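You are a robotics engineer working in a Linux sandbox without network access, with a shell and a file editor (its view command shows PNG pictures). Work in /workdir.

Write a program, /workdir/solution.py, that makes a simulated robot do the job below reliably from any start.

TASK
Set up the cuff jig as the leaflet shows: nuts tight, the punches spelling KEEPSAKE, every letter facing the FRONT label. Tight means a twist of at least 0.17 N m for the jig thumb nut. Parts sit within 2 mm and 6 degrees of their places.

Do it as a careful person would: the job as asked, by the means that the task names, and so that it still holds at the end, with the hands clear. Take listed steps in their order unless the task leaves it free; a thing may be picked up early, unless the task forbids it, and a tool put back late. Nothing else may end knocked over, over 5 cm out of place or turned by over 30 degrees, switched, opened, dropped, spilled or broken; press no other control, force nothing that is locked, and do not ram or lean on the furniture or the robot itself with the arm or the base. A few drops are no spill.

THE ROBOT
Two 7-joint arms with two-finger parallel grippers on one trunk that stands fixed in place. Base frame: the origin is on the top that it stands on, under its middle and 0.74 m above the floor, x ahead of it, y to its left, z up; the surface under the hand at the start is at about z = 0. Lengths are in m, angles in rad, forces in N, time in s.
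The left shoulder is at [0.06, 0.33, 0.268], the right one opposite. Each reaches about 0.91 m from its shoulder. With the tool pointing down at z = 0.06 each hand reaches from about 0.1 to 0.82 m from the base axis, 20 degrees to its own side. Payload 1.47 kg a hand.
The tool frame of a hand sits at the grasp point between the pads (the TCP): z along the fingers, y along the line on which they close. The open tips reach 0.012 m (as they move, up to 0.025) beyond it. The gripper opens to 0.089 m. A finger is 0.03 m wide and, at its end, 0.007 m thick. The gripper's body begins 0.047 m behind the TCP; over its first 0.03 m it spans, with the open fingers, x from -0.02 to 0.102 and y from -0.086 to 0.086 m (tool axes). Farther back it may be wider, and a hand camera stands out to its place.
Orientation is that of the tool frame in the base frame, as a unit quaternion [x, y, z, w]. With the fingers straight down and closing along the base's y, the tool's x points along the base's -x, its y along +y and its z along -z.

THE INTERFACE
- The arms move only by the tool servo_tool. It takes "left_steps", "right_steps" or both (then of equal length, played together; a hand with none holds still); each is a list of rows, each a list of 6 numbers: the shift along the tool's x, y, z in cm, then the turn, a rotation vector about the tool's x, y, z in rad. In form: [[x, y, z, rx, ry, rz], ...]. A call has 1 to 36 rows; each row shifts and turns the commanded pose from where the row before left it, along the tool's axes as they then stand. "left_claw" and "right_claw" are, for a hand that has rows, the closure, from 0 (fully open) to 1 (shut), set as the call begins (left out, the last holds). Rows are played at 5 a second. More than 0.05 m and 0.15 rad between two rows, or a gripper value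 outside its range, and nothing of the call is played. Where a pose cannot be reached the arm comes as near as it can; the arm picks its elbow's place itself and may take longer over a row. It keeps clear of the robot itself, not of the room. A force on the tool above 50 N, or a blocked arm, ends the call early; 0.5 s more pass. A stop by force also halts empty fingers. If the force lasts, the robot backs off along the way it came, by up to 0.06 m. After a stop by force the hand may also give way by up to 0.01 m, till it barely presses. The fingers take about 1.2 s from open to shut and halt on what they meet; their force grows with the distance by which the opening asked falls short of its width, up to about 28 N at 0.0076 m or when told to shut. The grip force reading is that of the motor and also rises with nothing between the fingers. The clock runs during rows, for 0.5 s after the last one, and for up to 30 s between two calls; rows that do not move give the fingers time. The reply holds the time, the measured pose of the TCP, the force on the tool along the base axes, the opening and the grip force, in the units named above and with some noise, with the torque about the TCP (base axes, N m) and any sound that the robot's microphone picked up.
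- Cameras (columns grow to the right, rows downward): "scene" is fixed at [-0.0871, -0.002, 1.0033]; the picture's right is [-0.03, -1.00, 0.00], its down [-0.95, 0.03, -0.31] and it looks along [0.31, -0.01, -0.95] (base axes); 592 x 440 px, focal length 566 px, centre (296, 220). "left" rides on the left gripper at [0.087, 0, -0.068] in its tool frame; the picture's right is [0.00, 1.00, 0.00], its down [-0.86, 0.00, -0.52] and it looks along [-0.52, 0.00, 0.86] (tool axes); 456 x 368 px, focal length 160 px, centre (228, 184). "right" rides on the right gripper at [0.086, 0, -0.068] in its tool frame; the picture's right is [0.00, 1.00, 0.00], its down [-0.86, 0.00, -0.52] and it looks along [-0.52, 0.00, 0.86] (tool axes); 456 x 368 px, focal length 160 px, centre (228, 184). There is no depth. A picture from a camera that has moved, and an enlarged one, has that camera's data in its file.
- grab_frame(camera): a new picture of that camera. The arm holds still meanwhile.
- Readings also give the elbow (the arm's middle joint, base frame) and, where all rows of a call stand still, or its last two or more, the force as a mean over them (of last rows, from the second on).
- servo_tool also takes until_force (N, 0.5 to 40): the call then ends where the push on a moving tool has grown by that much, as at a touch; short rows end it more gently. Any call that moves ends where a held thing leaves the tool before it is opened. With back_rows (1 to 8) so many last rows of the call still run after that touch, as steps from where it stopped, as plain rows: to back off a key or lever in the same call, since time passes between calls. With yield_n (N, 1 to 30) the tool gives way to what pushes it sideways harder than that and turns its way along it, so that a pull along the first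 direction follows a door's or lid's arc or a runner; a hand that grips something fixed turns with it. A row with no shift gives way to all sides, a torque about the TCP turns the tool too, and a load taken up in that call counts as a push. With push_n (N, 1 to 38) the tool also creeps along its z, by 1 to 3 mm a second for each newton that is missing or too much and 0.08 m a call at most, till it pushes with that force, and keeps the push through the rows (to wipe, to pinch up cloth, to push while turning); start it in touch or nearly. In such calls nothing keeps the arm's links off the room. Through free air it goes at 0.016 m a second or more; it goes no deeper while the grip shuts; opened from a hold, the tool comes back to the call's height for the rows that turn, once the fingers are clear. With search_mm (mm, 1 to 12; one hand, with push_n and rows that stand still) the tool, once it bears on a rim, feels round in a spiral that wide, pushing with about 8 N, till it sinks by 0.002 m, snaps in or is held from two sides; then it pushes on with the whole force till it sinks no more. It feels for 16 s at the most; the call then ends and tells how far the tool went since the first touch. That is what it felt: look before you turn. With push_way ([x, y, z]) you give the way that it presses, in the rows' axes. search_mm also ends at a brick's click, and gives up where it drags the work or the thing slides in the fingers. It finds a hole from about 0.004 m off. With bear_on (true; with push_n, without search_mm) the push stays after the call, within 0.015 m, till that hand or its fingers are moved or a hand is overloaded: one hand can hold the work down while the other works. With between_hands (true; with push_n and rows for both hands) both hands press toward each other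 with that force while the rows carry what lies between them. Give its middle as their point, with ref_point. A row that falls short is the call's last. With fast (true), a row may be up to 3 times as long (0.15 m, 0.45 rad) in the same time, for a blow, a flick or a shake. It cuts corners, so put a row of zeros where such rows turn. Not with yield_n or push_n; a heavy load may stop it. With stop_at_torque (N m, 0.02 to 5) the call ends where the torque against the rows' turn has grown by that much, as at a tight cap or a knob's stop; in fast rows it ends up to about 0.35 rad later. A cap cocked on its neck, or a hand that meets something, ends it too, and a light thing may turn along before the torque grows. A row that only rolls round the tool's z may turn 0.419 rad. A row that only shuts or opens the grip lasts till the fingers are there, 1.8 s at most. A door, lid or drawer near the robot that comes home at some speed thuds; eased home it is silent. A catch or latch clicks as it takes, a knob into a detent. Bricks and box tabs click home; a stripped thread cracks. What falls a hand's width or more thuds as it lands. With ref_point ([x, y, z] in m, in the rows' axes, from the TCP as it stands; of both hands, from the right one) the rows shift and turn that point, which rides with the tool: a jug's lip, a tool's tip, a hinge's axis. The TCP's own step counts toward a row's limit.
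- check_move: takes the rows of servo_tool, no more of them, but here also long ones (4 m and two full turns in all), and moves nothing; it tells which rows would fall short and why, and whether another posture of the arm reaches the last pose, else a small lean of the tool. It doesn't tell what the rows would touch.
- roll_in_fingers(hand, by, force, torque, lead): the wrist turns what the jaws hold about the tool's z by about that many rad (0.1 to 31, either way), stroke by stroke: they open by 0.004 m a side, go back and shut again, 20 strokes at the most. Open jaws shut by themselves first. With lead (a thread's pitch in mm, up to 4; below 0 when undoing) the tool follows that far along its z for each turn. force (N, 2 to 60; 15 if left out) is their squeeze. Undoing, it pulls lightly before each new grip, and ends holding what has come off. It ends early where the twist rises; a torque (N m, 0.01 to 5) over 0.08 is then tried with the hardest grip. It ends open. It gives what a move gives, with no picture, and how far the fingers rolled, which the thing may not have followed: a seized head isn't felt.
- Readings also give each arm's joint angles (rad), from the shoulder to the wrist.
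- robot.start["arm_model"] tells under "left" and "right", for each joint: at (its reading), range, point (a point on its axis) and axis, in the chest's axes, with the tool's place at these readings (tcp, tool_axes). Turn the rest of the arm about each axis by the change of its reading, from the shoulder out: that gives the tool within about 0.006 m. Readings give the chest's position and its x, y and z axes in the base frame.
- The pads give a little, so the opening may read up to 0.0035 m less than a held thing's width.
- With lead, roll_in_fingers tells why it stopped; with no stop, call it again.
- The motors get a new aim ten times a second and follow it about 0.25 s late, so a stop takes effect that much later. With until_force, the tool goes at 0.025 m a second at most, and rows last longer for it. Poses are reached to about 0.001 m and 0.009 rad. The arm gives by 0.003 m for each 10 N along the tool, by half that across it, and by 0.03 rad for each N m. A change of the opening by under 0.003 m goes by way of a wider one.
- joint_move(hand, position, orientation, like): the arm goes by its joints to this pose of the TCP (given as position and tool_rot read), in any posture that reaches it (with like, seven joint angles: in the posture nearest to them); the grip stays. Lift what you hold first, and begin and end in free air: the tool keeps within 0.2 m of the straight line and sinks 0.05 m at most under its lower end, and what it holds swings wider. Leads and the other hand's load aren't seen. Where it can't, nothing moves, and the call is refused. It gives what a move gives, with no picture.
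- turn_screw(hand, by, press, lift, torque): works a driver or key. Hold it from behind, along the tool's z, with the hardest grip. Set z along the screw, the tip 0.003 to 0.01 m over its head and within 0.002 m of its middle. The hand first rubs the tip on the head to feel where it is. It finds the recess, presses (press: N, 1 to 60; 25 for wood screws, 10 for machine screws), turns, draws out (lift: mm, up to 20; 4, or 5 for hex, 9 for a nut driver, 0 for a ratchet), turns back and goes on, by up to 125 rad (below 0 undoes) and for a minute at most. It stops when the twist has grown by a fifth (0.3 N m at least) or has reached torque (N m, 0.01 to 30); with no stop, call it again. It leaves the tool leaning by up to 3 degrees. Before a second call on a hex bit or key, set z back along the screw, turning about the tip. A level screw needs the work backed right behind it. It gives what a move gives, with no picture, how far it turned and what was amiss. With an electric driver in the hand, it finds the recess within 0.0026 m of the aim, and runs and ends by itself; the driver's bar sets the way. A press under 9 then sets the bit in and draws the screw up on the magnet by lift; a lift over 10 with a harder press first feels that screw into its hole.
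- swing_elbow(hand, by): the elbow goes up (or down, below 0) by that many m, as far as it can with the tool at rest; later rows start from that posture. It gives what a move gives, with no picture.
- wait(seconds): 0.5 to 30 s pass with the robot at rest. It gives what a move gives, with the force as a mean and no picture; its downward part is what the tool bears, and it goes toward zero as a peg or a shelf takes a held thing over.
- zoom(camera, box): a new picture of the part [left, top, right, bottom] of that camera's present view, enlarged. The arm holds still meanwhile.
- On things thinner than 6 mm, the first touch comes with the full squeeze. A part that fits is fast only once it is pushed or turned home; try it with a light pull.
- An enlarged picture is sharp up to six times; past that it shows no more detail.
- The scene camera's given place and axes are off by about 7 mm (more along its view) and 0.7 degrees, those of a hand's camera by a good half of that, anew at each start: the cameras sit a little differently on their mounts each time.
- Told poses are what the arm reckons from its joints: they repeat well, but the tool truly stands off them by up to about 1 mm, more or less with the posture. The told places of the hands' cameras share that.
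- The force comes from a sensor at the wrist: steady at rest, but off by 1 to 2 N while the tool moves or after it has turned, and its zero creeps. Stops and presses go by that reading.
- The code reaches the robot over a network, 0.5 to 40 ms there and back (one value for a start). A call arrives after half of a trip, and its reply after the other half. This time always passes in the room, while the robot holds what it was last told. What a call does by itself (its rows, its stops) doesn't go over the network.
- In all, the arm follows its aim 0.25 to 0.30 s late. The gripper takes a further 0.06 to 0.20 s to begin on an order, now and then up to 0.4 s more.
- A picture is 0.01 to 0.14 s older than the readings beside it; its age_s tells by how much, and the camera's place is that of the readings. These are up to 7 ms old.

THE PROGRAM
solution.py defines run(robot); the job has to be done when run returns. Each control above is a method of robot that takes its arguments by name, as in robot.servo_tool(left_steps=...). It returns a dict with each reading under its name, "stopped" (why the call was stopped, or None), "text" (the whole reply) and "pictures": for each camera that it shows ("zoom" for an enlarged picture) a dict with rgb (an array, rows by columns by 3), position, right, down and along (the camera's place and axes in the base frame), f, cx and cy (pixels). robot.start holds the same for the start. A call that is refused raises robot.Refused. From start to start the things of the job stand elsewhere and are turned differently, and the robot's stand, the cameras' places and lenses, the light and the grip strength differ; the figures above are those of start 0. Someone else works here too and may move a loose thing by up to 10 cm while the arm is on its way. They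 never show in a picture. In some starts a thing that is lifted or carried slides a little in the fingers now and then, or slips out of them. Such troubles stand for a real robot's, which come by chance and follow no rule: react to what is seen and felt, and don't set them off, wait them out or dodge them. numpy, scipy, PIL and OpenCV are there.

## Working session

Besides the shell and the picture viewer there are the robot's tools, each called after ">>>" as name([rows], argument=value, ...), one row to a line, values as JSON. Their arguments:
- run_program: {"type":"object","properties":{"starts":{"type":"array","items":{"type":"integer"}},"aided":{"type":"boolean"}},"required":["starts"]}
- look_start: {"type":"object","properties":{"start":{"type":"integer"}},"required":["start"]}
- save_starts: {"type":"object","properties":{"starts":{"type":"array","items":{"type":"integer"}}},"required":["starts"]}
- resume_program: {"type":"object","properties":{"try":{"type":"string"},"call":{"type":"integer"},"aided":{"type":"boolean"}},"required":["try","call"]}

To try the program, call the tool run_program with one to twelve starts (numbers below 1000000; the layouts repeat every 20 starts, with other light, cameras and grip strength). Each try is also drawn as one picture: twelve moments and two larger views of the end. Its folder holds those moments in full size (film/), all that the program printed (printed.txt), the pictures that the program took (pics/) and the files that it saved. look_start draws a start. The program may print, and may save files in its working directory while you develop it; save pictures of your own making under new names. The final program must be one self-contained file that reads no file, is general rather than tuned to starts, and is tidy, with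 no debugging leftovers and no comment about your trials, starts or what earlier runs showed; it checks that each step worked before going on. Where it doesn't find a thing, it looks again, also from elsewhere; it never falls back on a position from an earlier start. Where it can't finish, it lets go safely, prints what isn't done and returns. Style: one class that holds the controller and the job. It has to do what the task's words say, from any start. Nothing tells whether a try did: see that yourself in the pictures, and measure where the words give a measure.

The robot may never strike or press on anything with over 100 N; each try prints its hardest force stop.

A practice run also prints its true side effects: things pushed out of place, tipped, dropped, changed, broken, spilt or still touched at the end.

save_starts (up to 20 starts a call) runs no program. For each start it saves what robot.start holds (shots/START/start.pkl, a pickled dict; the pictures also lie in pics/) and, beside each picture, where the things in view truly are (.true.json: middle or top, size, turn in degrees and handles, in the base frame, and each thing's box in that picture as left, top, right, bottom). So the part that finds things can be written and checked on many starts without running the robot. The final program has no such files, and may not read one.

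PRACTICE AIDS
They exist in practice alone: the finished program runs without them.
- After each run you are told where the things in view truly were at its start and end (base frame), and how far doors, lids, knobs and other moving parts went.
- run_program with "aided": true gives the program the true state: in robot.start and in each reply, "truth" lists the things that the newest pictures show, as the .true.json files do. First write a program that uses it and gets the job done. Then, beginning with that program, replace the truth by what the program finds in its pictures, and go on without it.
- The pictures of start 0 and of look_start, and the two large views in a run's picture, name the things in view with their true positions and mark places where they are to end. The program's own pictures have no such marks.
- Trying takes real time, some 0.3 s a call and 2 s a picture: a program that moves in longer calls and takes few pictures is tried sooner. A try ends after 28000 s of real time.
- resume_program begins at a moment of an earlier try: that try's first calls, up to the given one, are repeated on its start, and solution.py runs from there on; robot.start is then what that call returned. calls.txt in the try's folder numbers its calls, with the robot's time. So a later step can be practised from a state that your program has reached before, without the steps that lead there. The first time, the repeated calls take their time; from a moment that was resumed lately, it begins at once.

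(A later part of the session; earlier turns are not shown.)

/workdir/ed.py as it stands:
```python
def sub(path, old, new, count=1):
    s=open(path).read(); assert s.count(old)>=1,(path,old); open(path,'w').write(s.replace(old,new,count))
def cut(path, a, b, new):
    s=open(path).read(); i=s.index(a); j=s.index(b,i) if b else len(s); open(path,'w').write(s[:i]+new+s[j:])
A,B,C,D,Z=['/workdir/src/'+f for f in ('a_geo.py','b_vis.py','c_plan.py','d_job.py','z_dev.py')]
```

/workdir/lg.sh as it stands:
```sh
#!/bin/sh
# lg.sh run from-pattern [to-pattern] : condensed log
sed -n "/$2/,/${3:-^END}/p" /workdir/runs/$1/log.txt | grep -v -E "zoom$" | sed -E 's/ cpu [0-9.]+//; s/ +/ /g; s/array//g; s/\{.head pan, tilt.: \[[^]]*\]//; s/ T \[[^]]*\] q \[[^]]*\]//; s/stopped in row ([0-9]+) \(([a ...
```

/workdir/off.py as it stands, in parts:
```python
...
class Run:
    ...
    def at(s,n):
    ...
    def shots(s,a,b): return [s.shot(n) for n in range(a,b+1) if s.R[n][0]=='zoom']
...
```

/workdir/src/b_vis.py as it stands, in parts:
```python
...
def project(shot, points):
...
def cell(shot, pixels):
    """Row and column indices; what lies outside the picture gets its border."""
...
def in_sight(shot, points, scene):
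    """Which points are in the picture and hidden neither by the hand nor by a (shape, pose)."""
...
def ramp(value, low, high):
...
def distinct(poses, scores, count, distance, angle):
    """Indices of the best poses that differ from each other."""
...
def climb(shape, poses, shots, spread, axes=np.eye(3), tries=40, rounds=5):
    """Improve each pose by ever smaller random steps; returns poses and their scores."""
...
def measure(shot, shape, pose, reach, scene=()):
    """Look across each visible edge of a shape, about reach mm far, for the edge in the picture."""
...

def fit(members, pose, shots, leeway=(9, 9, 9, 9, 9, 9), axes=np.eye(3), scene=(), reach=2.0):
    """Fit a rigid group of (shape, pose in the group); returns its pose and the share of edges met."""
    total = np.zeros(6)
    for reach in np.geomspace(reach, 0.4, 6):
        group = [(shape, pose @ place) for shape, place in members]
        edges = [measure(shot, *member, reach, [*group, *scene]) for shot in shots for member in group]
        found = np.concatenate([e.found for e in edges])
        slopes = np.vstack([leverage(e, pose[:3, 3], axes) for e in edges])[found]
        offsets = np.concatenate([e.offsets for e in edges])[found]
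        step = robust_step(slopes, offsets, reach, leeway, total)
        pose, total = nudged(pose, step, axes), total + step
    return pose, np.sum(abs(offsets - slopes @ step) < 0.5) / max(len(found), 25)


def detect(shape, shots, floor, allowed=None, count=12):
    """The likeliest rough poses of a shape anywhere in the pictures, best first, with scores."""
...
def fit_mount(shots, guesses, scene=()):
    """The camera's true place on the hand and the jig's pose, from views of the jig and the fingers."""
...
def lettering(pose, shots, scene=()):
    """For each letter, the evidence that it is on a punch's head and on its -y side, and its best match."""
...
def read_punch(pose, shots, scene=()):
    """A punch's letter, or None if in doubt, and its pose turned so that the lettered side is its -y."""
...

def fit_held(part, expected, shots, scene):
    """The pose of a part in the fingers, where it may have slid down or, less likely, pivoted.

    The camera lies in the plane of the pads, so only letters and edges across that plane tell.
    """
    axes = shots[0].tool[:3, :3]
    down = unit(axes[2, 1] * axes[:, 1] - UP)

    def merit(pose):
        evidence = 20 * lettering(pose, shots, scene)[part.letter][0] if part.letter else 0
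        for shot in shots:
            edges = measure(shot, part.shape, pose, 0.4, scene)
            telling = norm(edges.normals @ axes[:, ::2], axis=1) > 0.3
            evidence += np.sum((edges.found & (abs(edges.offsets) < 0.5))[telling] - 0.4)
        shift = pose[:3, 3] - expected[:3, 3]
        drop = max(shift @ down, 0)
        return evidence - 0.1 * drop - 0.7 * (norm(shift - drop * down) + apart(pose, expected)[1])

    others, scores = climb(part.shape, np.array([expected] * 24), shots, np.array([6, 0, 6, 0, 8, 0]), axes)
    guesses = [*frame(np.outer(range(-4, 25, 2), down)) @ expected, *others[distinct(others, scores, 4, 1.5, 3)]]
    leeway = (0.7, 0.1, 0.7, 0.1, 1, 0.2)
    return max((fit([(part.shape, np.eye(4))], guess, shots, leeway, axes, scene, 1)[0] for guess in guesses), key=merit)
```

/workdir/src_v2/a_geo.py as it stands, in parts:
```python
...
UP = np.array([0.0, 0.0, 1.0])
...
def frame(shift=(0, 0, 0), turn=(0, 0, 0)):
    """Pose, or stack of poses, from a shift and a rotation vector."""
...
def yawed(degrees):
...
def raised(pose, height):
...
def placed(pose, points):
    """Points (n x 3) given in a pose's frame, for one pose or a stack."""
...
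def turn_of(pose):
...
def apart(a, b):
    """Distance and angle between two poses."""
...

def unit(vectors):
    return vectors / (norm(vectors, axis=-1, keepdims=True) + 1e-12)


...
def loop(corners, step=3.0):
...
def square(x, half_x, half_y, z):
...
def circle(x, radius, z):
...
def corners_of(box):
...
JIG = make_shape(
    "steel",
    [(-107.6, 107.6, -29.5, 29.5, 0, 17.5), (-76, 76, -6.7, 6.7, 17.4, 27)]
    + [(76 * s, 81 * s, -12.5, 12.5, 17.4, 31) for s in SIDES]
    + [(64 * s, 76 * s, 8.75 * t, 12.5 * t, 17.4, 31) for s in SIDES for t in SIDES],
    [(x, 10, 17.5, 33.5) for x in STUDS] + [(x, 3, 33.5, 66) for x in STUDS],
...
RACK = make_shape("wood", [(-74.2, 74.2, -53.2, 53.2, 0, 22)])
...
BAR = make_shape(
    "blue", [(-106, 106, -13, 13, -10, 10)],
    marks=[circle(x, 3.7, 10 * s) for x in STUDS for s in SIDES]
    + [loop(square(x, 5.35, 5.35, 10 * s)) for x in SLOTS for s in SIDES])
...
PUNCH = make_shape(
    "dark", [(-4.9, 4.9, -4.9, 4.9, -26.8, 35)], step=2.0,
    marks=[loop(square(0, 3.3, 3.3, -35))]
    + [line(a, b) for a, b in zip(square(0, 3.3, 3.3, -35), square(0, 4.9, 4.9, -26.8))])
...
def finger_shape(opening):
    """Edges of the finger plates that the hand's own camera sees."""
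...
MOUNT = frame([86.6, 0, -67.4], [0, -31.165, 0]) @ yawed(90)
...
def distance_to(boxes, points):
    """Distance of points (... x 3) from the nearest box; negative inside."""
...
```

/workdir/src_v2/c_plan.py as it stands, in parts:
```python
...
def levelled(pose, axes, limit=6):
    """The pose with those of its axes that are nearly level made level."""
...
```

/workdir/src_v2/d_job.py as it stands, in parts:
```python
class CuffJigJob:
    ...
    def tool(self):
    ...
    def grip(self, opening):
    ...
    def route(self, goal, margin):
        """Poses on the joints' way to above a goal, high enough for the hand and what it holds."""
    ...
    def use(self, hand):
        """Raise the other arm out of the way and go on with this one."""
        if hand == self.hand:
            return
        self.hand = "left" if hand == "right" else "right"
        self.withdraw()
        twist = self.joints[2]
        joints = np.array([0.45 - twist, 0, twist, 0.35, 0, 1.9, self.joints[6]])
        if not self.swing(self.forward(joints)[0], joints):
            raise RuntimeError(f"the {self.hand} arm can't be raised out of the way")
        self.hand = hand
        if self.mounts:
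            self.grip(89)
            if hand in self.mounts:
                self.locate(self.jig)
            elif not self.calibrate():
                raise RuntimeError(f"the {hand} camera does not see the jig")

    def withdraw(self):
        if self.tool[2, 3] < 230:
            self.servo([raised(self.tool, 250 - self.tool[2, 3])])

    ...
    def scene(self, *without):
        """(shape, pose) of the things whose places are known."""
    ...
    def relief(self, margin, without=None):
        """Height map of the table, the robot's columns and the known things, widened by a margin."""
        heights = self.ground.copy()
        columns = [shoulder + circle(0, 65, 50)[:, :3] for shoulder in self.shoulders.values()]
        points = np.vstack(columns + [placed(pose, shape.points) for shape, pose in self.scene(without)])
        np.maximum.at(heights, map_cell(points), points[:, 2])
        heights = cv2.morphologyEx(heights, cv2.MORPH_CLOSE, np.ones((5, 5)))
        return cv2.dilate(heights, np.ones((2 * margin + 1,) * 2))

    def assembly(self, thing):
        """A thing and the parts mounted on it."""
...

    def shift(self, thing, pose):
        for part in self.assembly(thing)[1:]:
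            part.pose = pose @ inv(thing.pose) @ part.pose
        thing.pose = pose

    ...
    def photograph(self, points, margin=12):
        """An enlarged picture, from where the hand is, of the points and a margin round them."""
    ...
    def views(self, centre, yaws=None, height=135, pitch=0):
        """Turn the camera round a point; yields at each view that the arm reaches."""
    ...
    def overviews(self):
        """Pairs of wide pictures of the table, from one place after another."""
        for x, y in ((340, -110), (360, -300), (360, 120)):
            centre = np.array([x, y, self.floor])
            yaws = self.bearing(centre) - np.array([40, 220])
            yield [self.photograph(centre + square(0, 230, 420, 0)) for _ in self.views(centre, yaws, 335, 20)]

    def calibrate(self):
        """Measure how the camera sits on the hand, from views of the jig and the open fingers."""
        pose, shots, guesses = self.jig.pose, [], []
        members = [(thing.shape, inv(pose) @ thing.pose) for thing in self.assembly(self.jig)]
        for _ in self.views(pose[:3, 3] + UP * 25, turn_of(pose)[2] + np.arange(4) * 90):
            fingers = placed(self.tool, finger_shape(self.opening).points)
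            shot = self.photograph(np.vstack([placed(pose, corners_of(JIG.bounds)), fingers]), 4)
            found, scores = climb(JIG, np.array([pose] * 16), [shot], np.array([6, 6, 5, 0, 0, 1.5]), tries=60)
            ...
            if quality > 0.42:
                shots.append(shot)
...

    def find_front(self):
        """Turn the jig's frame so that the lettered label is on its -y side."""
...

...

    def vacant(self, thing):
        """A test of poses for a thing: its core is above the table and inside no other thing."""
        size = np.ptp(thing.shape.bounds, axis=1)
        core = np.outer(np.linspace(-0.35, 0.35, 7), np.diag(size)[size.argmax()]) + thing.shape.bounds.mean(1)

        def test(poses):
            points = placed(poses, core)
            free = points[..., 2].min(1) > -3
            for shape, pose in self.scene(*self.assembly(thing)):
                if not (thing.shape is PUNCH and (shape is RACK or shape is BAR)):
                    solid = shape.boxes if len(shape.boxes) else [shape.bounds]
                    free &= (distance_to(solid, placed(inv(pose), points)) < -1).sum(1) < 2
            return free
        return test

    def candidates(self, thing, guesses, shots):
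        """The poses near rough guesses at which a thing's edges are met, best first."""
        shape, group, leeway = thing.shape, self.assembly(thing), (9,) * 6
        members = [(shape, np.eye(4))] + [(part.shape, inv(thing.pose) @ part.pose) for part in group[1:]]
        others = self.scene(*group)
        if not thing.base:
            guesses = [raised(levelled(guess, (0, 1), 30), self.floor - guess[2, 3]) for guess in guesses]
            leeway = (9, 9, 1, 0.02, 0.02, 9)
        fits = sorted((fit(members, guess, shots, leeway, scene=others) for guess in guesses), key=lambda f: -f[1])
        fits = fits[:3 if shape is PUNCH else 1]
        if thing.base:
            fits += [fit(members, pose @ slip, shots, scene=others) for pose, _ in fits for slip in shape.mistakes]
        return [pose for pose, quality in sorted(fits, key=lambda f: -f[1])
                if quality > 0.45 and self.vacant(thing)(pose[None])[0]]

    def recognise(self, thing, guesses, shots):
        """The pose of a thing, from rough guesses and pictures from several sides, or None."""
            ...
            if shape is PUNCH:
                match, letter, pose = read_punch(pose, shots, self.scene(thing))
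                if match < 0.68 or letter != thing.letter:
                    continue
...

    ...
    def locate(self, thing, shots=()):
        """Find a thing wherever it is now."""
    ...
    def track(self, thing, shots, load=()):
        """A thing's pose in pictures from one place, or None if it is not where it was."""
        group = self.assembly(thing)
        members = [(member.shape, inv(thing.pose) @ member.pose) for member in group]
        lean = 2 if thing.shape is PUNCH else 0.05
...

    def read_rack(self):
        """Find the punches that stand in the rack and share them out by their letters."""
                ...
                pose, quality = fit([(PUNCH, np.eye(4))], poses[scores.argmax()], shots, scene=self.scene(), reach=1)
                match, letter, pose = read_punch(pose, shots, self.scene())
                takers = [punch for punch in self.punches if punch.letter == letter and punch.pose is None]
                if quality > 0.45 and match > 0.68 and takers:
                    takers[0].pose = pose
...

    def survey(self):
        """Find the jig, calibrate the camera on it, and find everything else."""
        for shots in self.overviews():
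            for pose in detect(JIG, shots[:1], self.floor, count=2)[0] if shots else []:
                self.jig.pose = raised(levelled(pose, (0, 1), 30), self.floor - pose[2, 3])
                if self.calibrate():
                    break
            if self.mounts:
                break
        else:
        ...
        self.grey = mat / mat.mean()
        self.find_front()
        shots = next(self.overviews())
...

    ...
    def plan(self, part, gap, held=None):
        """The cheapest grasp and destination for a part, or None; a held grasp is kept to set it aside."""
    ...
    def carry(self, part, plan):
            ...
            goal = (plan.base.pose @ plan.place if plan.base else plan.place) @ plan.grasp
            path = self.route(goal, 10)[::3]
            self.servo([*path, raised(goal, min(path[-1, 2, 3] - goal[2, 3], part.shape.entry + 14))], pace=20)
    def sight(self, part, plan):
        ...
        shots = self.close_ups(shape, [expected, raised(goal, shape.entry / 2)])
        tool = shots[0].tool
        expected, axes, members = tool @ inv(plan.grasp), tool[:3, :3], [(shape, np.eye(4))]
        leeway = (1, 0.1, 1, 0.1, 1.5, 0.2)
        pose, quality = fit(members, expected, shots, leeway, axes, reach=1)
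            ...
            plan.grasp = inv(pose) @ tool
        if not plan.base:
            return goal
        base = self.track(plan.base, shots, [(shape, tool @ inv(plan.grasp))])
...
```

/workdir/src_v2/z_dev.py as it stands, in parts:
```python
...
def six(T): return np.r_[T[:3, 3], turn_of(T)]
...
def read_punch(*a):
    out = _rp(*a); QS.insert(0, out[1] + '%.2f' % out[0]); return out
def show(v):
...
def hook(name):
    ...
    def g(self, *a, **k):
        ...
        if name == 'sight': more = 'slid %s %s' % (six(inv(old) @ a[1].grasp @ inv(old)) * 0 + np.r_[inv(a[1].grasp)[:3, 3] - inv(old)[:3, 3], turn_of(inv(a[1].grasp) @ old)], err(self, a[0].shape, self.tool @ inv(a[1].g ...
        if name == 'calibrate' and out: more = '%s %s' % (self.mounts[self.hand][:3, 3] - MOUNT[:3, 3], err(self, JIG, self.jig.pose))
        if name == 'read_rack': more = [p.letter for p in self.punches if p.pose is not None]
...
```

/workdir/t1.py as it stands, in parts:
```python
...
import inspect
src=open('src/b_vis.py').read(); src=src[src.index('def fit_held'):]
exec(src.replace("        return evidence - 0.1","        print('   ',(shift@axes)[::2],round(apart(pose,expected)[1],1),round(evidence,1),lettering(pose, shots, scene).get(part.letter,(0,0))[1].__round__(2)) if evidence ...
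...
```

View /workdir/v/a.png

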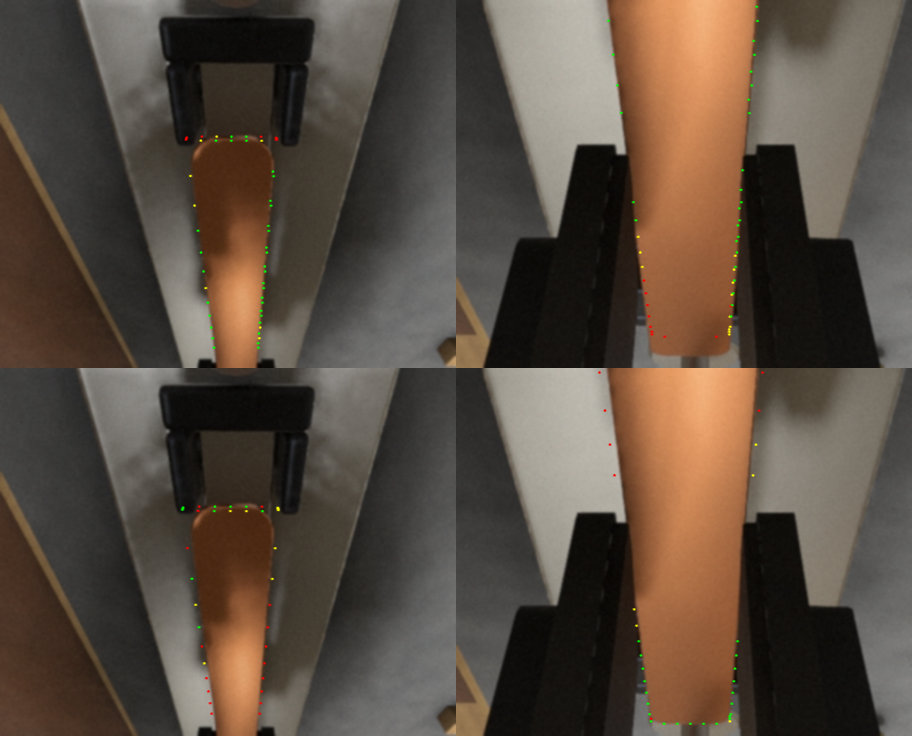

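```bash
cd /workdir && cat > e1.py <<'E'
from ed import *
sub(B,'''scene=(), reach=2.0):
    """Fit a rigid group of (shape, pose in the group); returns its pose and the share of edges met."""
    total = np.zeros(6)
''','''scene=(), reach=2.0, anchor=None):
    """Fit a rigid group of (shape, pose in the group); returns its pose and the share of edges met.

    The leeway counts from the anchor, or else from the pose at which the fit begins.
    """
    anchor = pose if anchor is None else anchor
    total = np.r_[(pose - anchor)[:3, 3] @ axes, turn_of(pose @ inv(anchor)) @ axes]
''')
cut(B,'def fit_held',None,'''def fit_held(part, expected, shots, scene):
    """The pose of a part in the fingers, where it may have slid down or, less likely, pivoted.

    The camera lies in the plane of the pads, so mainly letters and edges across that plane tell.
    """
    axes, members, leeway = shots[0].tool[:3, :3], [(part.shape, np.eye(4))], (0.8, 0.1, 0.8, 0.1, 1.2, 0.2)
    down = unit(axes[2, 1] * axes[:, 1] - UP)

    def merit(pose):
        evidence = 20 * lettering(pose, shots, scene)[part.letter][0] if part.letter else 0
        for shot in shots:
            edges = measure(shot, part.shape, pose, 0.4, scene)
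            telling = ramp(norm(edges.normals @ axes[:, ::2], axis=1), 0, 0.5)
            evidence += telling @ ((edges.found & (abs(edges.offsets) < 0.5)) - 0.4)
        shift = (pose - expected)[:3, 3]
        drop = max(shift @ down, 0)
        return evidence - 0.1 * drop - norm(np.r_[shift - drop * down, apart(pose, expected)[1]])

    others, scores = climb(part.shape, np.array([expected] * 24), shots, np.array([6, 0, 6, 0, 8, 0]), axes)
    guesses = [(frame(drop * down) @ expected, None) for drop in range(0, 25, 2)]
    guesses += product(others[distinct(others, scores, 4, 1.5, 3)], [None, expected])
    return max((fit(members, pose, shots, leeway, axes, scene, 1, anchor)[0] for pose, anchor in guesses), key=merit)


''')
E
python3 e1.py; (python3 t2.py blank 013_start12 013_start17  013_start15; python3 t2.py bar 013_start5 ;  python3 t2.py nut 013_start1 ; python3 t2.py 'punch' 013_start5 013_start12) | cut -c1-130
```

```text
start12 blank 83 true [-0.4 -0.9] | s 0.0 [-0.5  0.7] r-0.3 | s 8.1 [-0.5  0.6] r-0.2 0.8s
start12 blank 88 true [-1.1 -0.4] | s 0.0 [ 0.2 -0.1] r-2.1 | s13.4 [-0.3  0.8] r-2.6 0.9s
start17 blank 76 true [ 0.4 -1.5] | s 0.0 [-0.9  0.9] r-0.9 | s 3.7 [-0.8  0.1] r-0.5 0.7s
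start17 blank 79 true [ 0.1 -1.4] | s 0.0 [-0.7  0.9] r-0.8 | s13.4 [-0.6  0.5] r-0.7 0.7s
start15 blank 76 true [-0.  -2.5] | s 0.0 [-0.7  1.9] r-0.4 | s 5.7 [-0.8  2.1] r-0.5 1.0s
start15 blank 79 true [-0.  -2.5] | s 0.0 [-0.8  2. ] r-0.5 | s 7.1 [-0.9  2.6] r-0.7 1.0s
start5 guide bar 119 true [-0.4 -0.3] | s 0.0 [0.2 0.1] r-0.4 | s 8.1 [0.2 0.2] r-0.4 1.4s
start5 guide bar 122 true [-0.3 -0.4] | s 0.0 [0.1 0.2] r-0.4 | s13.4 [0.1 0.3] r-0.3 1.5s
start5 guide bar 485 true [-0.4  7.3] | s 0.0 [ 1.9 -1.6] r-0.6 | s 3.7 [ 1.8 -0.6] r 0.0 1.3s
start1 left nut 152 true [-0.3  0.9] | s 0.0 [-1. -0.] r 0.6 | s 8.1 [-0.7 -0.3] r 0.6 0.6s
start1 left nut 154 true [0.2 0.3] | s 0.0 [-1.1  0.2] r 0.5 | s13.4 [-0.7 -0.3] r 0.6 0.6s
start1 right nut 181 true [0.4 0.7] | s 0.0 [-0.9  0.2] r 0.8 | s 3.7 [-0.4 -0.4] r 0.7 0.6s
start1 right nut 183 true [0.1 0.1] | s 0.0 [-0.1  0.2] r 0.7 | s13.4 [-0.8  1.1] r 0.5 0.5s
start5 punch 1 ( 335 true [-0.6 -0. ] | s 0.0 [-1.2  1.3] r 0.5 | s 8.1 [ 0.4 -0.2] r 0.2 0.6s
start5 punch 1 ( 338 true [-0.7  0.1] | s 0.0 [ 0.3 -0.4] r-0.3 | s13.4 [-0.5  0.4] r 0.1 0.5s
start5 punch 2 ( 355 true [ 0.2 -0.4] | s 0.0 [-0.6  0.3] r-1.2 | s 3.7 [ 0.  -0.9] r-1.0 0.5s
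start5 punch 2 ( 357 true [ 0.3 -0.1] | s 0.0 [-0.7  0. ] r-0.9 | s13.4 [-0.9  0.4] r-1.0 0.6s
start5 punch 3 ( 372 true [0.4 0. ] | s 0.0 [-0.7 -0.1] r-0.3 | s 5.7 [-0.8 -0. ] r-0.3 0.5s
start5 punch 3 ( 375 true [ 0.6 -0.4] | s 0.0 [-0.9  0.3] r-0.3 | s 7.1 [-1.3  0.8] r-0.1 0.6s
start5 punch 4 ( 390 true [-0. -0.] | s 0.0 [ 0. -0.] r 0.1 | s11.9 [0.  0.1] r 0.1 0.5s
start5 punch 4 ( 393 true [0.5 0.4] | s 0.0 [-0.5 -0.4] r 0.1 | s 6.9 [-0.2 -1. ] r-0.3 0.5s
start5 punch 4 ( 449 true [-1.4 -2.8] | s 0.0 [1.1 2.5] r 0.1 | s 8.6 [ 1.1 -1.7] r-1.4 0.5s
start5 punch 4 ( 451 true [-1.8 -2.6] | s 0.0 [-0.3  0.9] r-0.7 | s 2.3 [ 0.6 -0.3] r-1.5 0.6s
start12 punch 1 ( 346 true [-0.5  0.4] | s 0.0 [0.  1.2] r 0.1 | s11.0 [-0.3  1.7] r 0.3 0.5s
start12 punch 1 ( 349 true [-0.  1.] | s 0.0 [-0.4  0.6] r 0.1 | s 8.5 [-0.2  0.4] r 0.0 0.7s
start12 punch 2 ( 367 true [0.1 0. ] | s 0.0 [-0.2  0.1] r-0.2 | s 6.0 [-0.2  0.1] r-0.1 0.6s
start12 punch 2 ( 369 true [ 0.2 -0.2] | s 0.0 [-0.3  0.4] r-0.1 | s11.5 [-0.5  0.7] r 0.1 0.5s
start12 punch 3 ( 385 true [-0.3 -0.1] | s 0.0 [-0.   0.1] r-0.6 | s 5.6 [-0.2  0.2] r-0.5 0.5s
start12 punch 3 ( 387 true [ 0.3 -0.4] | s 0.0 [-0.6  0.4] r-0.4 | s 7.4 [-0.9  0.6] r-0.3 0.7s
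start12 punch 4 ( 402 true [-0.5 -0. ] | s 0.0 [0.4 0.1] r 0.1 | s 3.6 [0.2 0.3] r 0.2 0.7s
start12 punch 4 ( 404 true [-0.3 -0.5] | s 0.0 [0.3 0.5] r 0.2 | s 6.8 [-0.2  1.1] r 0.5 0.7s
start12 punch 5 ( 422 true [ 0. -1.] | s 0.0 [-0.6  0.6] r-0.3 | s 4.4 [-0.4  0.4] r-0.4 0.7s
start12 punch 5 ( 424 true [ 0.2 -1.8] | s 0.0 [-0.7  1.4] r-0.2 | s 5.1 [-1.1  1.8] r 0.0 0.5s
start12 punch 6 ( 439 true [-1.4  1.3] | s 0.0 [0.7 0.5] r-0.4 | s11.0 [-2.4  3.4] r 1.4 0.5s
start12 punch 6 ( 441 true [-0.8  1.8] | s 0.0 [ 0.1 -0.1] r-0.5 | s 5.4 [-0.2  0.2] r-0.4 0.6s
```

```bash
cd /workdir && cat > e1.py <<'E'
from ed import *
cut(D,'''        if self.mounts:
            self.grip(89)''','    def withdraw','''        self.grip(89)
        if hand in self.mounts:
            self.locate(self.jig)
        else:
            self.calibrate()

''')
cut(D,'    def calibrate','    def find_front','''    def sightings(self, members, pose):
        """Pictures of the open fingers and the jig near a pose, each with the pose at which it seems to be."""
        shifts = frame(4 * np.vstack([np.zeros(3), np.eye(3), -np.eye(3)]))
        for _ in self.views(pose[:3, 3] + UP * 25, turn_of(pose)[2] + np.array([0, 90, 180, 270, 45, 225])):
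            fingers = placed(self.tool, finger_shape(self.opening).points)
            shot = self.photograph(np.vstack([placed(pose, corners_of(JIG.bounds)), fingers]), 4)
            found, scores = climb(JIG, np.array([pose] * 16), [shot], np.array([6, 6, 5, 0, 0, 1.5]), tries=60)
            guesses = [*shifts @ pose, *found[distinct(found, scores, 5, 3, 2)]]
            seen, quality = max((fit(members, guess, [shot], (9, 9, 9, 0.7, 0.7, 3)) for guess in guesses), key=second)
            if quality > 0.47:
                yield shot, seen

    def calibrate(self):
        """Find the jig, and measure on it how the camera sits on the hand."""
        known = [self.jig.pose] * (self.jig.pose is not None)
        spotted = (pose for shots in self.overviews() for pose in detect(JIG, shots[:1], self.floor, count=2)[0])
        members = self.members(self.jig)
        for pose in chain(known, spotted):
            pose = self.standing(pose) @ yawed(180 * any(pose[:3, 0] @ before[:3, 0] < 0 for before in known))
            seen = list(islice(self.sightings(members, pose), 4))
            if len(seen) >= 3:
                self.mounts[self.hand], pose = fit_mount(*zip(*seen), members)
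                return self.shift(self.jig, levelled(pose, (0, 1)))
        raise RuntimeError("the jig was not found")

''')
sub(D,'''            yield [self.photograph(centre + square(0, 230, 420, 0)) for _ in self.views(centre, yaws, 335, 20)]
''','''            shots = [self.photograph(centre + square(0, 230, 420, 0)) for _ in self.views(centre, yaws, 335, 20)]
            if shots:
                yield shots
''')
sub(D,'''    def shift(self''','''    def members(self, thing):
        """(shape, pose in the thing's frame) of its assembly."""
        parts = self.assembly(thing)[1:]
        return [(thing.shape, np.eye(4))] + [(part.shape, inv(thing.pose) @ part.pose) for part in parts]

    def standing(self, pose):
        return raised(levelled(pose, (0, 1), 30), self.floor - pose[2, 3])

    def shift(self''')
cut(D,'    def vacant','    def recognise','''    def vacant(self, thing):
        """A test of poses for a thing: its core is above the table and clear of the other things."""
        size = np.ptp(thing.shape.bounds, axis=1)
        spine = np.eye(3)[size.argmax()] * (size.max() - size[1])
        core = np.outer(np.linspace(-0.4, 0.4, 7), spine) + thing.shape.bounds.mean(1)
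        margin = min(size.min() / 2 - 2.5, 4.5)

        def test(poses):
            points = placed(poses, core)
            free = points[..., 2].min(1) > -3
            for shape, pose in self.scene(*self.assembly(thing)):
                if not (thing.shape is PUNCH and (shape is RACK or shape is BAR)):
                    solid = shape.boxes if len(shape.boxes) else [shape.bounds]
                    free &= (distance_to(solid, placed(inv(pose), points)) < margin).sum(1) < 2
            return free
        return test

    def candidates(self, thing, guesses, shots):
        """The poses near rough guesses at which a thing's edges are met, best first."""
        shape, members, others = thing.shape, self.members(thing), self.scene(*self.assembly(thing))
        if thing.base:
            fits = [fit(members, guess, shots, scene=others) for guess in guesses]
            fits = sorted(fits, key=second, reverse=True)[:3 if shape is PUNCH else 1]
            fits += [fit(members, pose @ slip, shots, scene=others) for pose, _ in fits for slip in shape.mistakes]
        else:
            leeway = (9, 9, 0.05, 0.02, 0.02, 9)
            fits = [fit(members, self.standing(guess), shots, leeway, scene=others) for guess in guesses]
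        return [pose for pose, quality in sorted(fits, key=second, reverse=True)
                if quality > 0.45 and self.vacant(thing)(pose[None])[0]]

''')
sub(D,'''                match, letter, pose = read_punch(pose, shots, self.scene(thing))
                if match < 0.68 or letter != thing.letter:''','''                letter, pose = read_punch(pose, shots, self.scene(thing))
                if letter != thing.letter:''')
cut(D,'''        group = self.assembly(thing)
        members = [(member''','    def read_rack','''        lean, scene = 2 if thing.shape is PUNCH else 0.05, [*self.scene(*self.assembly(thing)), *load]
        pose, quality = fit(self.members(thing), thing.pose, shots, (1, 1, 0.2, lean, lean, 2), scene=scene)
        return pose if quality > 0.38 and apart(pose, thing.pose)[0] < 4 else None

''')
sub(D,"match, letter, pose = read_punch(pose, shots, self.scene())","letter, pose = read_punch(pose, shots, self.scene())")
sub(D,"if quality > 0.45 and match > 0.68 and takers:","if quality > 0.45 and takers:")
cut(D,'    def survey','        self.find_front()','''    def survey(self):
        """With the jig found, balance the colours on the grey mat round it, and find everything else."""
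        self.floor = self.jig.pose[2, 3]
        ring = placed(self.jig.pose, loop(square(0, 125, 50, 0))[:, :3])
        shot = self.photograph(ring)
        mat = np.median(shot.rgb[cell(shot, project(shot, ring[in_sight(shot, ring, self.scene())]))], 0)
        self.grey = mat / mat.mean()
''')
cut(D,'''        tool = shots[0].tool
        expected, axes''','        if not plan.base:\n            return goal','''        tool = shots[0].tool
        plan.grasp = inv(fit_held(part, tool @ inv(plan.grasp), shots, self.scene())) @ tool
''')
sub(D,"path = self.route(goal, 10)[::3]","path = self.route(goal, 14)[::3]")
sub(A,'''def unit(''','''def second(pair):
    return pair[1]


def unit(''')
sub(Z,"QS.insert(0, out[1] + '%.2f' % out[0])","QS.insert(0, out[0])")
sub(Z,"if name == 'calibrate' and out:","if name == 'calibrate':")
E
python3 e1.py; cat > t1.py <<'E'
exec(open('off.py').read())
r=Run('runs/013_start10'); j=r.at(150); nut=j.nuts[0]
print(six(j.jig.pose),six(j.nuts[1].pose))
j.nuts[1].pose=None
for hand in ('right','left'):
  j.hand=hand
  for x in (135,150,175,200,225):
    o=[]
    for y in (-450,-400,-360,-320,-280):
        nut.pose=frame([x,y,15]); t=time.time(); p=j.plan(nut,4.5)
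        o.append('%s'%('--------' if not p else '%4s %3.0f'%(p.base and p.base.name,np.degrees(np.arccos(-(nut.pose@p.grasp)[2,2])))) +' %.0fs'%(time.time()-t))
    print(hand,x,' | '.join(o))
E
timeout 550 python3 t1.py
```

```text
[ 200.04 -119.63    7.3    -0.     -0.    -89.99] [ 223.09 -367.45   14.     -0.     -0.    -71.96]
right 135  jig  30 1s |  jig  30 1s |  jig  30 0s | -------- 1s | -------- 1s
right 150  jig  15 2s |  jig  30 1s |  jig  30 1s |  jig  30 1s | -------- 1s
right 175  jig  15 1s |  jig  30 1s |  jig  30 1s |  jig  30 1s |  jig  30 1s
right 200  jig  15 1s |  jig  15 2s |  jig  30 2s |  jig  30 1s |  jig  30 1s
right 225  jig  15 1s |  jig  15 1s |  jig  15 2s |  jig  15 2s |  jig  15 1s
left 135 -------- 13s | -------- 4s | -------- 1s | -------- 1s | -------- 1s
left 150  jig  30 7s |  jig  60 3s |  jig  15 0s |  jig  15 0s | -------- 1s
left 175  jig  30 8s |  jig  30 2s |  jig   0 0s |  jig   0 0s |  jig nan 0s
left 200  jig  30 14s |  jig  15 2s |  jig   0 0s |  jig nan 0s |  jig   0 0s
left 225  jig  30 12s |  jig  15 1s |  jig   0 0s |  jig   0 0s |  jig   0 0s/workdir/t1.py:11: RuntimeWarning: invalid value encountered in arccos
  o.append('%s'%('--------' if not p else '%4s %3.0f'%(p.base and p.base.name,np.degrees(np.arccos(-(nut.pose@p.grasp)[2,2])))) +' %.0fs'%(time.time()-t))
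```

```bash
cd /workdir && cat > t1.py <<'E'
exec(open('off.py').read())
r=Run('runs/013_start10'); j=r.at(150); nut=j.nuts[0]
print(j.shoulders)
for run in glob.glob('runs/013_*'): print(run, Run(run).job.shoulders['right'])
h=j.relief(0,nut)[::-1,::-1][350:,500:1400]
a=np.uint8(255*(h/320).clip(0,1)**0.4); s=r.shot(160)
im=np.zeros((650,900+456,3),np.uint8); im[:,:900]=a[...,None]; im[:368,900:]=s.rgb.clip(0,255)[...,::-1]; im[368:,900:]=r.shot(158).rgb.clip(0,255)[:282,:,::-1]
cv2.imwrite('v/a.png',im)
E
python3 t1.py; ls runs/013_start10 runs/013_start10/film | head -40
```

```text
{'left': array([ 59.87, 330.12, 268.1 ]), 'right': array([  60.13, -329.88,  268.1 ])}
runs/013_start12 [  59.9 -330.   268.2]
runs/013_start15 [  59.93 -329.98  268.  ]
runs/013_start10 [  60.13 -329.88  268.1 ]
runs/013_start3 [  59.9 -330.   268.1]
runs/013_start5 [  60.23 -330.08  268.  ]
runs/013_start1 [  60.  -329.9  268.1]
runs/013_start0 [  60.1 -330.   268.1]
runs/013_start17 [  60.23 -329.98  267.7 ]
runs/013_start10:
calls.txt
film
film.png
log.txt
pics
printed.txt
rec.pkl
snap_112.pkl
snap_150.pkl
snap_168.pkl
snap_69.pkl
snap_99.pkl
solution.py

runs/013_start10/film:
00_0s.png
01_22s.png
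02_46s.png
03_66s.png
04_87s.png
05_107s.png
06_127s.png
07_160s.png
08_194s.png
09_234s.png
10_275s.png
11_312s.png
```

View /workdir/v/a.png

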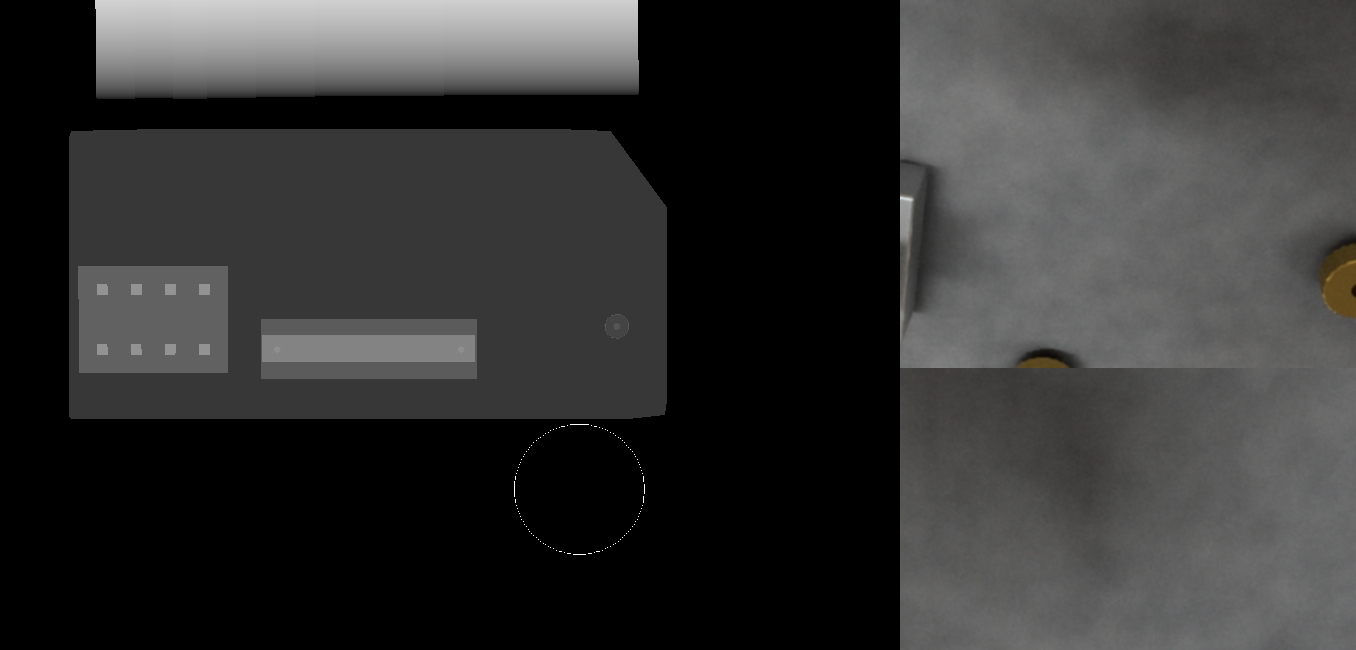

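```bash
cd /workdir && cat > t1.py <<'E'
exec(open('off.py').read())
ims=[]
for run,ns in (('013_start0',(227,229)),('013_start1',(239,))):
    r=Run('runs/'+run)
    for n in ns:
        j=r.at(n); j.mounts['left']=MOUNT; s=r.shot(n); im=np.uint8(s.rgb.clip(0,255)).copy()
        for rad,z,c in ((65,0,(255,0,0)),(50,0,(0,255,0)),(50,100,(0,255,255))):
            for u in project(s,circle(0,rad,z)[:,:3]+[60,-330,0]): cv2.circle(im,(int(u[0]),int(u[1])),1,c,-1)
        ims.append(im)
f=cv2.imread('runs/013_start10/film/11_312s.png')[...,::-1]; print(f.shape)
top=np.hstack(ims); f=cv2.resize(f,(1368,int(1368*f.shape[0]/f.shape[1])))
cv2.imwrite('v/a.png',np.vstack([top,f])[...,::-1])
E
python3 t1.py
```

```text
(400, 640, 3)
```

View /workdir/v/a.png

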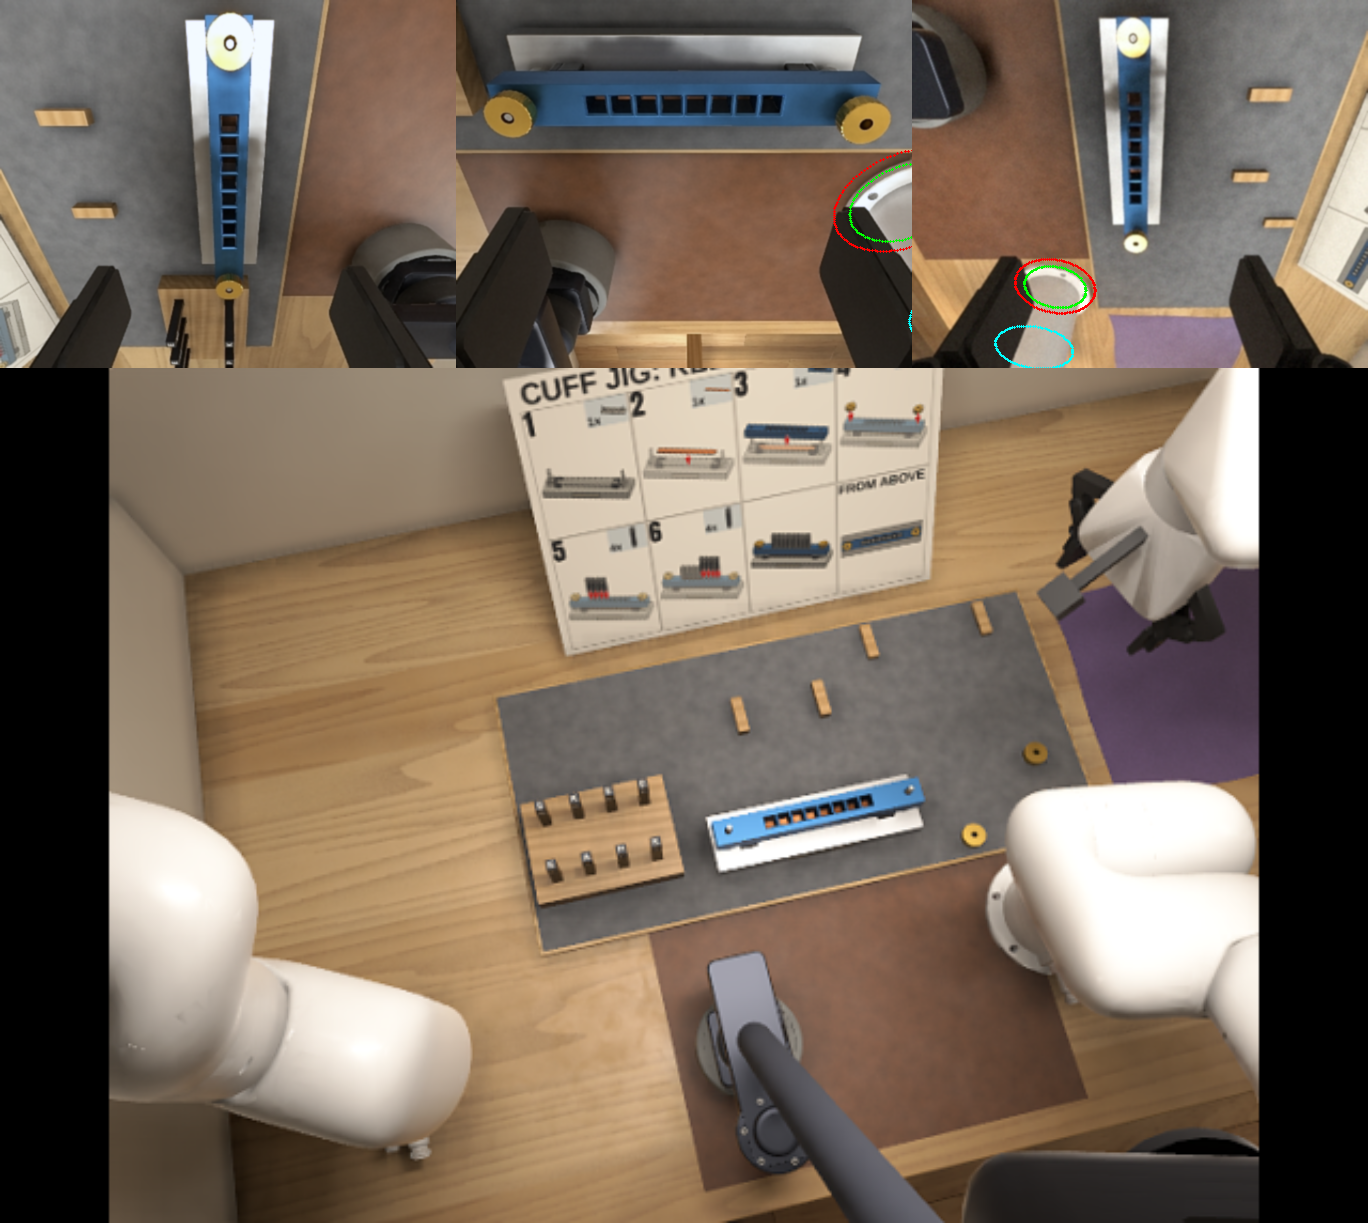

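```bash
cd /workdir && cat > e1.py <<'E'
from ed import *
sub(D,'''        columns = [shoulder + circle(0, 65, 50)[:, :3] for shoulder in self.shoulders.values()]
''','''        columns = [top + circle(0, 47, 0)[:, :3] for top in (self.chest[:3, 3], *self.shoulders.values())]
''')
E
python3 e1.py; cat > t1.py <<'E'
exec(open('off.py').read())
r=Run('runs/013_start10'); j=r.at(150); nut=j.nuts[0]
j.nuts[1].pose=None
for hand in ('right','left'):
  j.hand=hand
  for x in (135,150,175):
    o=[]
    for y in (-360,-320,-280,-265,-250):
        nut.pose=frame([x,y,15]); t=time.time(); p=j.plan(nut,4.5)
        o.append('%s'%('--------' if not p else '%4s %3.0f'%(p.base and p.base.name,np.degrees(np.arccos(-.99999*(nut.pose@p.grasp)[2,2])))) +' %.0fs'%(time.time()-t))
    print(hand,x,' | '.join(o))
E
timeout 550 python3 t1.py
```

```text
right 135  jig  30 1s |  jig  30 1s | -------- 2s | -------- 1s | -------- 2s
right 150  jig  30 1s |  jig  30 1s | -------- 2s | -------- 2s | -------- 2s
right 175  jig  30 2s |  jig  30 1s |  jig  30 1s |  jig  30 1s | -------- 1s
left 135  jig  15 1s |  jig  15 0s |  jig  15 0s | -------- 1s |  jig   0 0s
left 150  jig  15 0s |  jig  15 0s |  jig   0 0s |  jig   0 0s |  jig   0 0s
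left 175  jig   0 0s |  jig   0 0s |  jig   0 0s |  jig   0 0s |  jig   0 0s
```

```bash
cd /workdir && ./lg.sh 013_start12 '>> tighten left' '>> mount punch 1' | grep -v -E "joint r" | cut -c1-250 | head -40
```

```text
>> tighten left nut call 266
 . 268 servo r t 480.2 [ 299.5 71.8 127.7 -121. 0.1 0.3] w 35.5 F [-1.3, -2.3, 5.8] 
 . 269 servo r t 481.0 [ 299.6 71.6 127.6 -120.4 -0.1 -0.3] w 35.5 F [-1.3, -2.3, 5.5] 
 track jig -> [299.1 -20.7 7.8 0. -0. -90.1] [0.66] ERR [-0.9 -0.7 -0.7] tilt 0/0.0
 . 271 servo r t 482.2 [ 298.5 70.8 110.1 -121. -0.3 -0. ] w 35.5 F [-1.5, -2.0, 5.5] 
 . 272 servo r t 482.9 [ 299.3 71.5 110.2 -120.9 0.2 0.3] w 35.5 F [-1.5, -2.2, 5.6] 
 settle -> None [ 0.1 0.2 0.2 0.1 -0.4 -0.1]
 . 273 servo r t 484.5 [ 299. 71.8 96.1 -120.7 0.1 -0.1] w 35.5 F [0.1, 0.2, -0.2] 
 . 274 roll_ r t 547.9 [299.7 72.7 92.8 78.8 -0.1 0.2] w 34.8 F [1.0, 0.3, -2.1] {'fingers rolled': 18.5, 'strokes': 7}
 . 275 roll_ r t 607.5 [299.2 71.7 90. 88.5 -0.2 -0.6] w 34.8 F [0.7, 0.4, -1.7] {'fingers rolled': 15.533, 'strokes': 6}
 . 276 roll_ r t 641.3 [299.1 72.1 89.4 -91. 0.4 0.6] w 34.3 F [0.5, 0.1, -1.0] the twist at the wrist rose to the torque asked for {'fingers rolled': 4.067, 'strokes': 4}
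 screw [299.2 71.3 96. 156.5 88.9 -0. ] -> True 
 . 277 servo r t 642.7 [299.1 72.1 89.4 -91. 0.4 0.6] w 35.5 F [0.5, 0.3, -1.2] 
 . 278 servo r t 643.8 [298.8 71.8 124.8 -91. 0.4 0.6] w 35.5 F [0.8, 0.4, -1.6] 
 . 279 servo r t 645.4 [298.9 71.9 124.8 -91. 0.4 0.6] w 88.7 F [0.6, 0.5, -1.3] 
>> review call 279
 . 280 servo r t 646.2 [298.9 71.9 124.8 -91. 0.4 0.6] w 88.7 F [0.6, 0.4, -1.3] 
>> locate jig call 280
 recognise jig -> [299. -20.3 8. -0. 0. -90. ] [0.63] ERR [ 0. -0.3 -0.5] tilt 0/0.0
 recognise guide bar -> [299.2 -20.4 50.7 -0.2 -0.2 -90.1] [('chamfer', 0.0), 0.73, 0.33] ERR [-0.8 0.6 -1.3] tilt 0/0.3
 seated guide bar -> True [ 0.1 0.2 -1.3 0. -0.3 -0.1]
 recognise right nut -> [ 298.8 -112.2 74.5 0. -0. 162. ] [0.86, 0.51] ERR [-0.2 -0.2 -0.5] tilt 0/0.0
 seated right nut -> True [ -0. -0.2 -0.5 0. 0. -107.9]
>> locate left nut call 295
 recognise left nut -> [299. 71.9 68. 0. -0. 122. ] [0.95, 0.51, 0.52] ERR [-1. -0.1 -1. ] tilt 0/0.0
 seated left nut -> True [ -0.2 -0. -6.9 0. 0. -148. ]
>> tighten right nut call 301
 . 303 servo r t 689.7 [ 299.1 -112.2 127.9 -137.8 -0. 0.1] w 35.5 F [0.2, -0.6, 0.9] 
 . 304 servo r t 690.4 [ 299.2 -112.2 129.1 -137.8 -0. 0.1] w 35.5 F [0.1, -0.6, 0.7] 
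 track jig -> [298.8 -20.5 7.9 -0. 0. -90. ] [0.75] ERR [-0.2 -0.5 -0.6] tilt 0/0.0
 . 306 servo r t 691.6 [ 298.8 -112.6 109.9 -137.3 0.2 -0.4] w 35.5 F [0.1, -0.7, 0.8] 
 . 307 servo r t 692.4 [ 298.9 -112.6 110. -137.8 0.1 0.1] w 35.5 F [-0.2, -0.5, 0.8] 
 settle -> None [ 0.1 -0.1 -0.3 -0.1 -0.1 -0.1]
 . 308 servo r t 693.9 [ 298.6 -112.4 96.6 -137.8 -0. 0.1] w 35.5 F [0.2, 0.1, 0.1] 
 . 309 roll_ r t 758.4 [ 298.7 -112. 93.7 21.6 0.1 0. ] w 36.0 F [2.2, 2.6, -6.8] {'fingers rolled': 19.199, 'strokes': 7}
 . 310 roll_ r t 818.6 [ 299.3 -112. 90.5 20.7 0.2 0.6] w 35.2 F [2.0, 2.5, -6.6] {'fingers rolled': 15.708, 'strokes': 6}
 . 311 roll_ r t 851.2 [ 298.6 -112.1 90.5 -173.5 -0.2 -0.1] w 35.2 F [-0.3, -0.4, 0.6] the twist at the wrist rose to the torque asked for {'fingers rolled': 3.176, 'strokes': 4}
 screw [ 298.8 -112.5 96.3 167.9 65. -0. ] -> True 
 . 312 servo r t 852.0 [ 298.6 -112.1 90.5 -173.5 -0.2 -0.1] w 35.2 F [0.0, -0.5, 0.9] 
 . 313 servo r t 853.2 [ 298.5 -112.5 125.7 -173.5 -0.2 -0.1] w 35.2 F [-0.2, -0.6, 0.4] 
```

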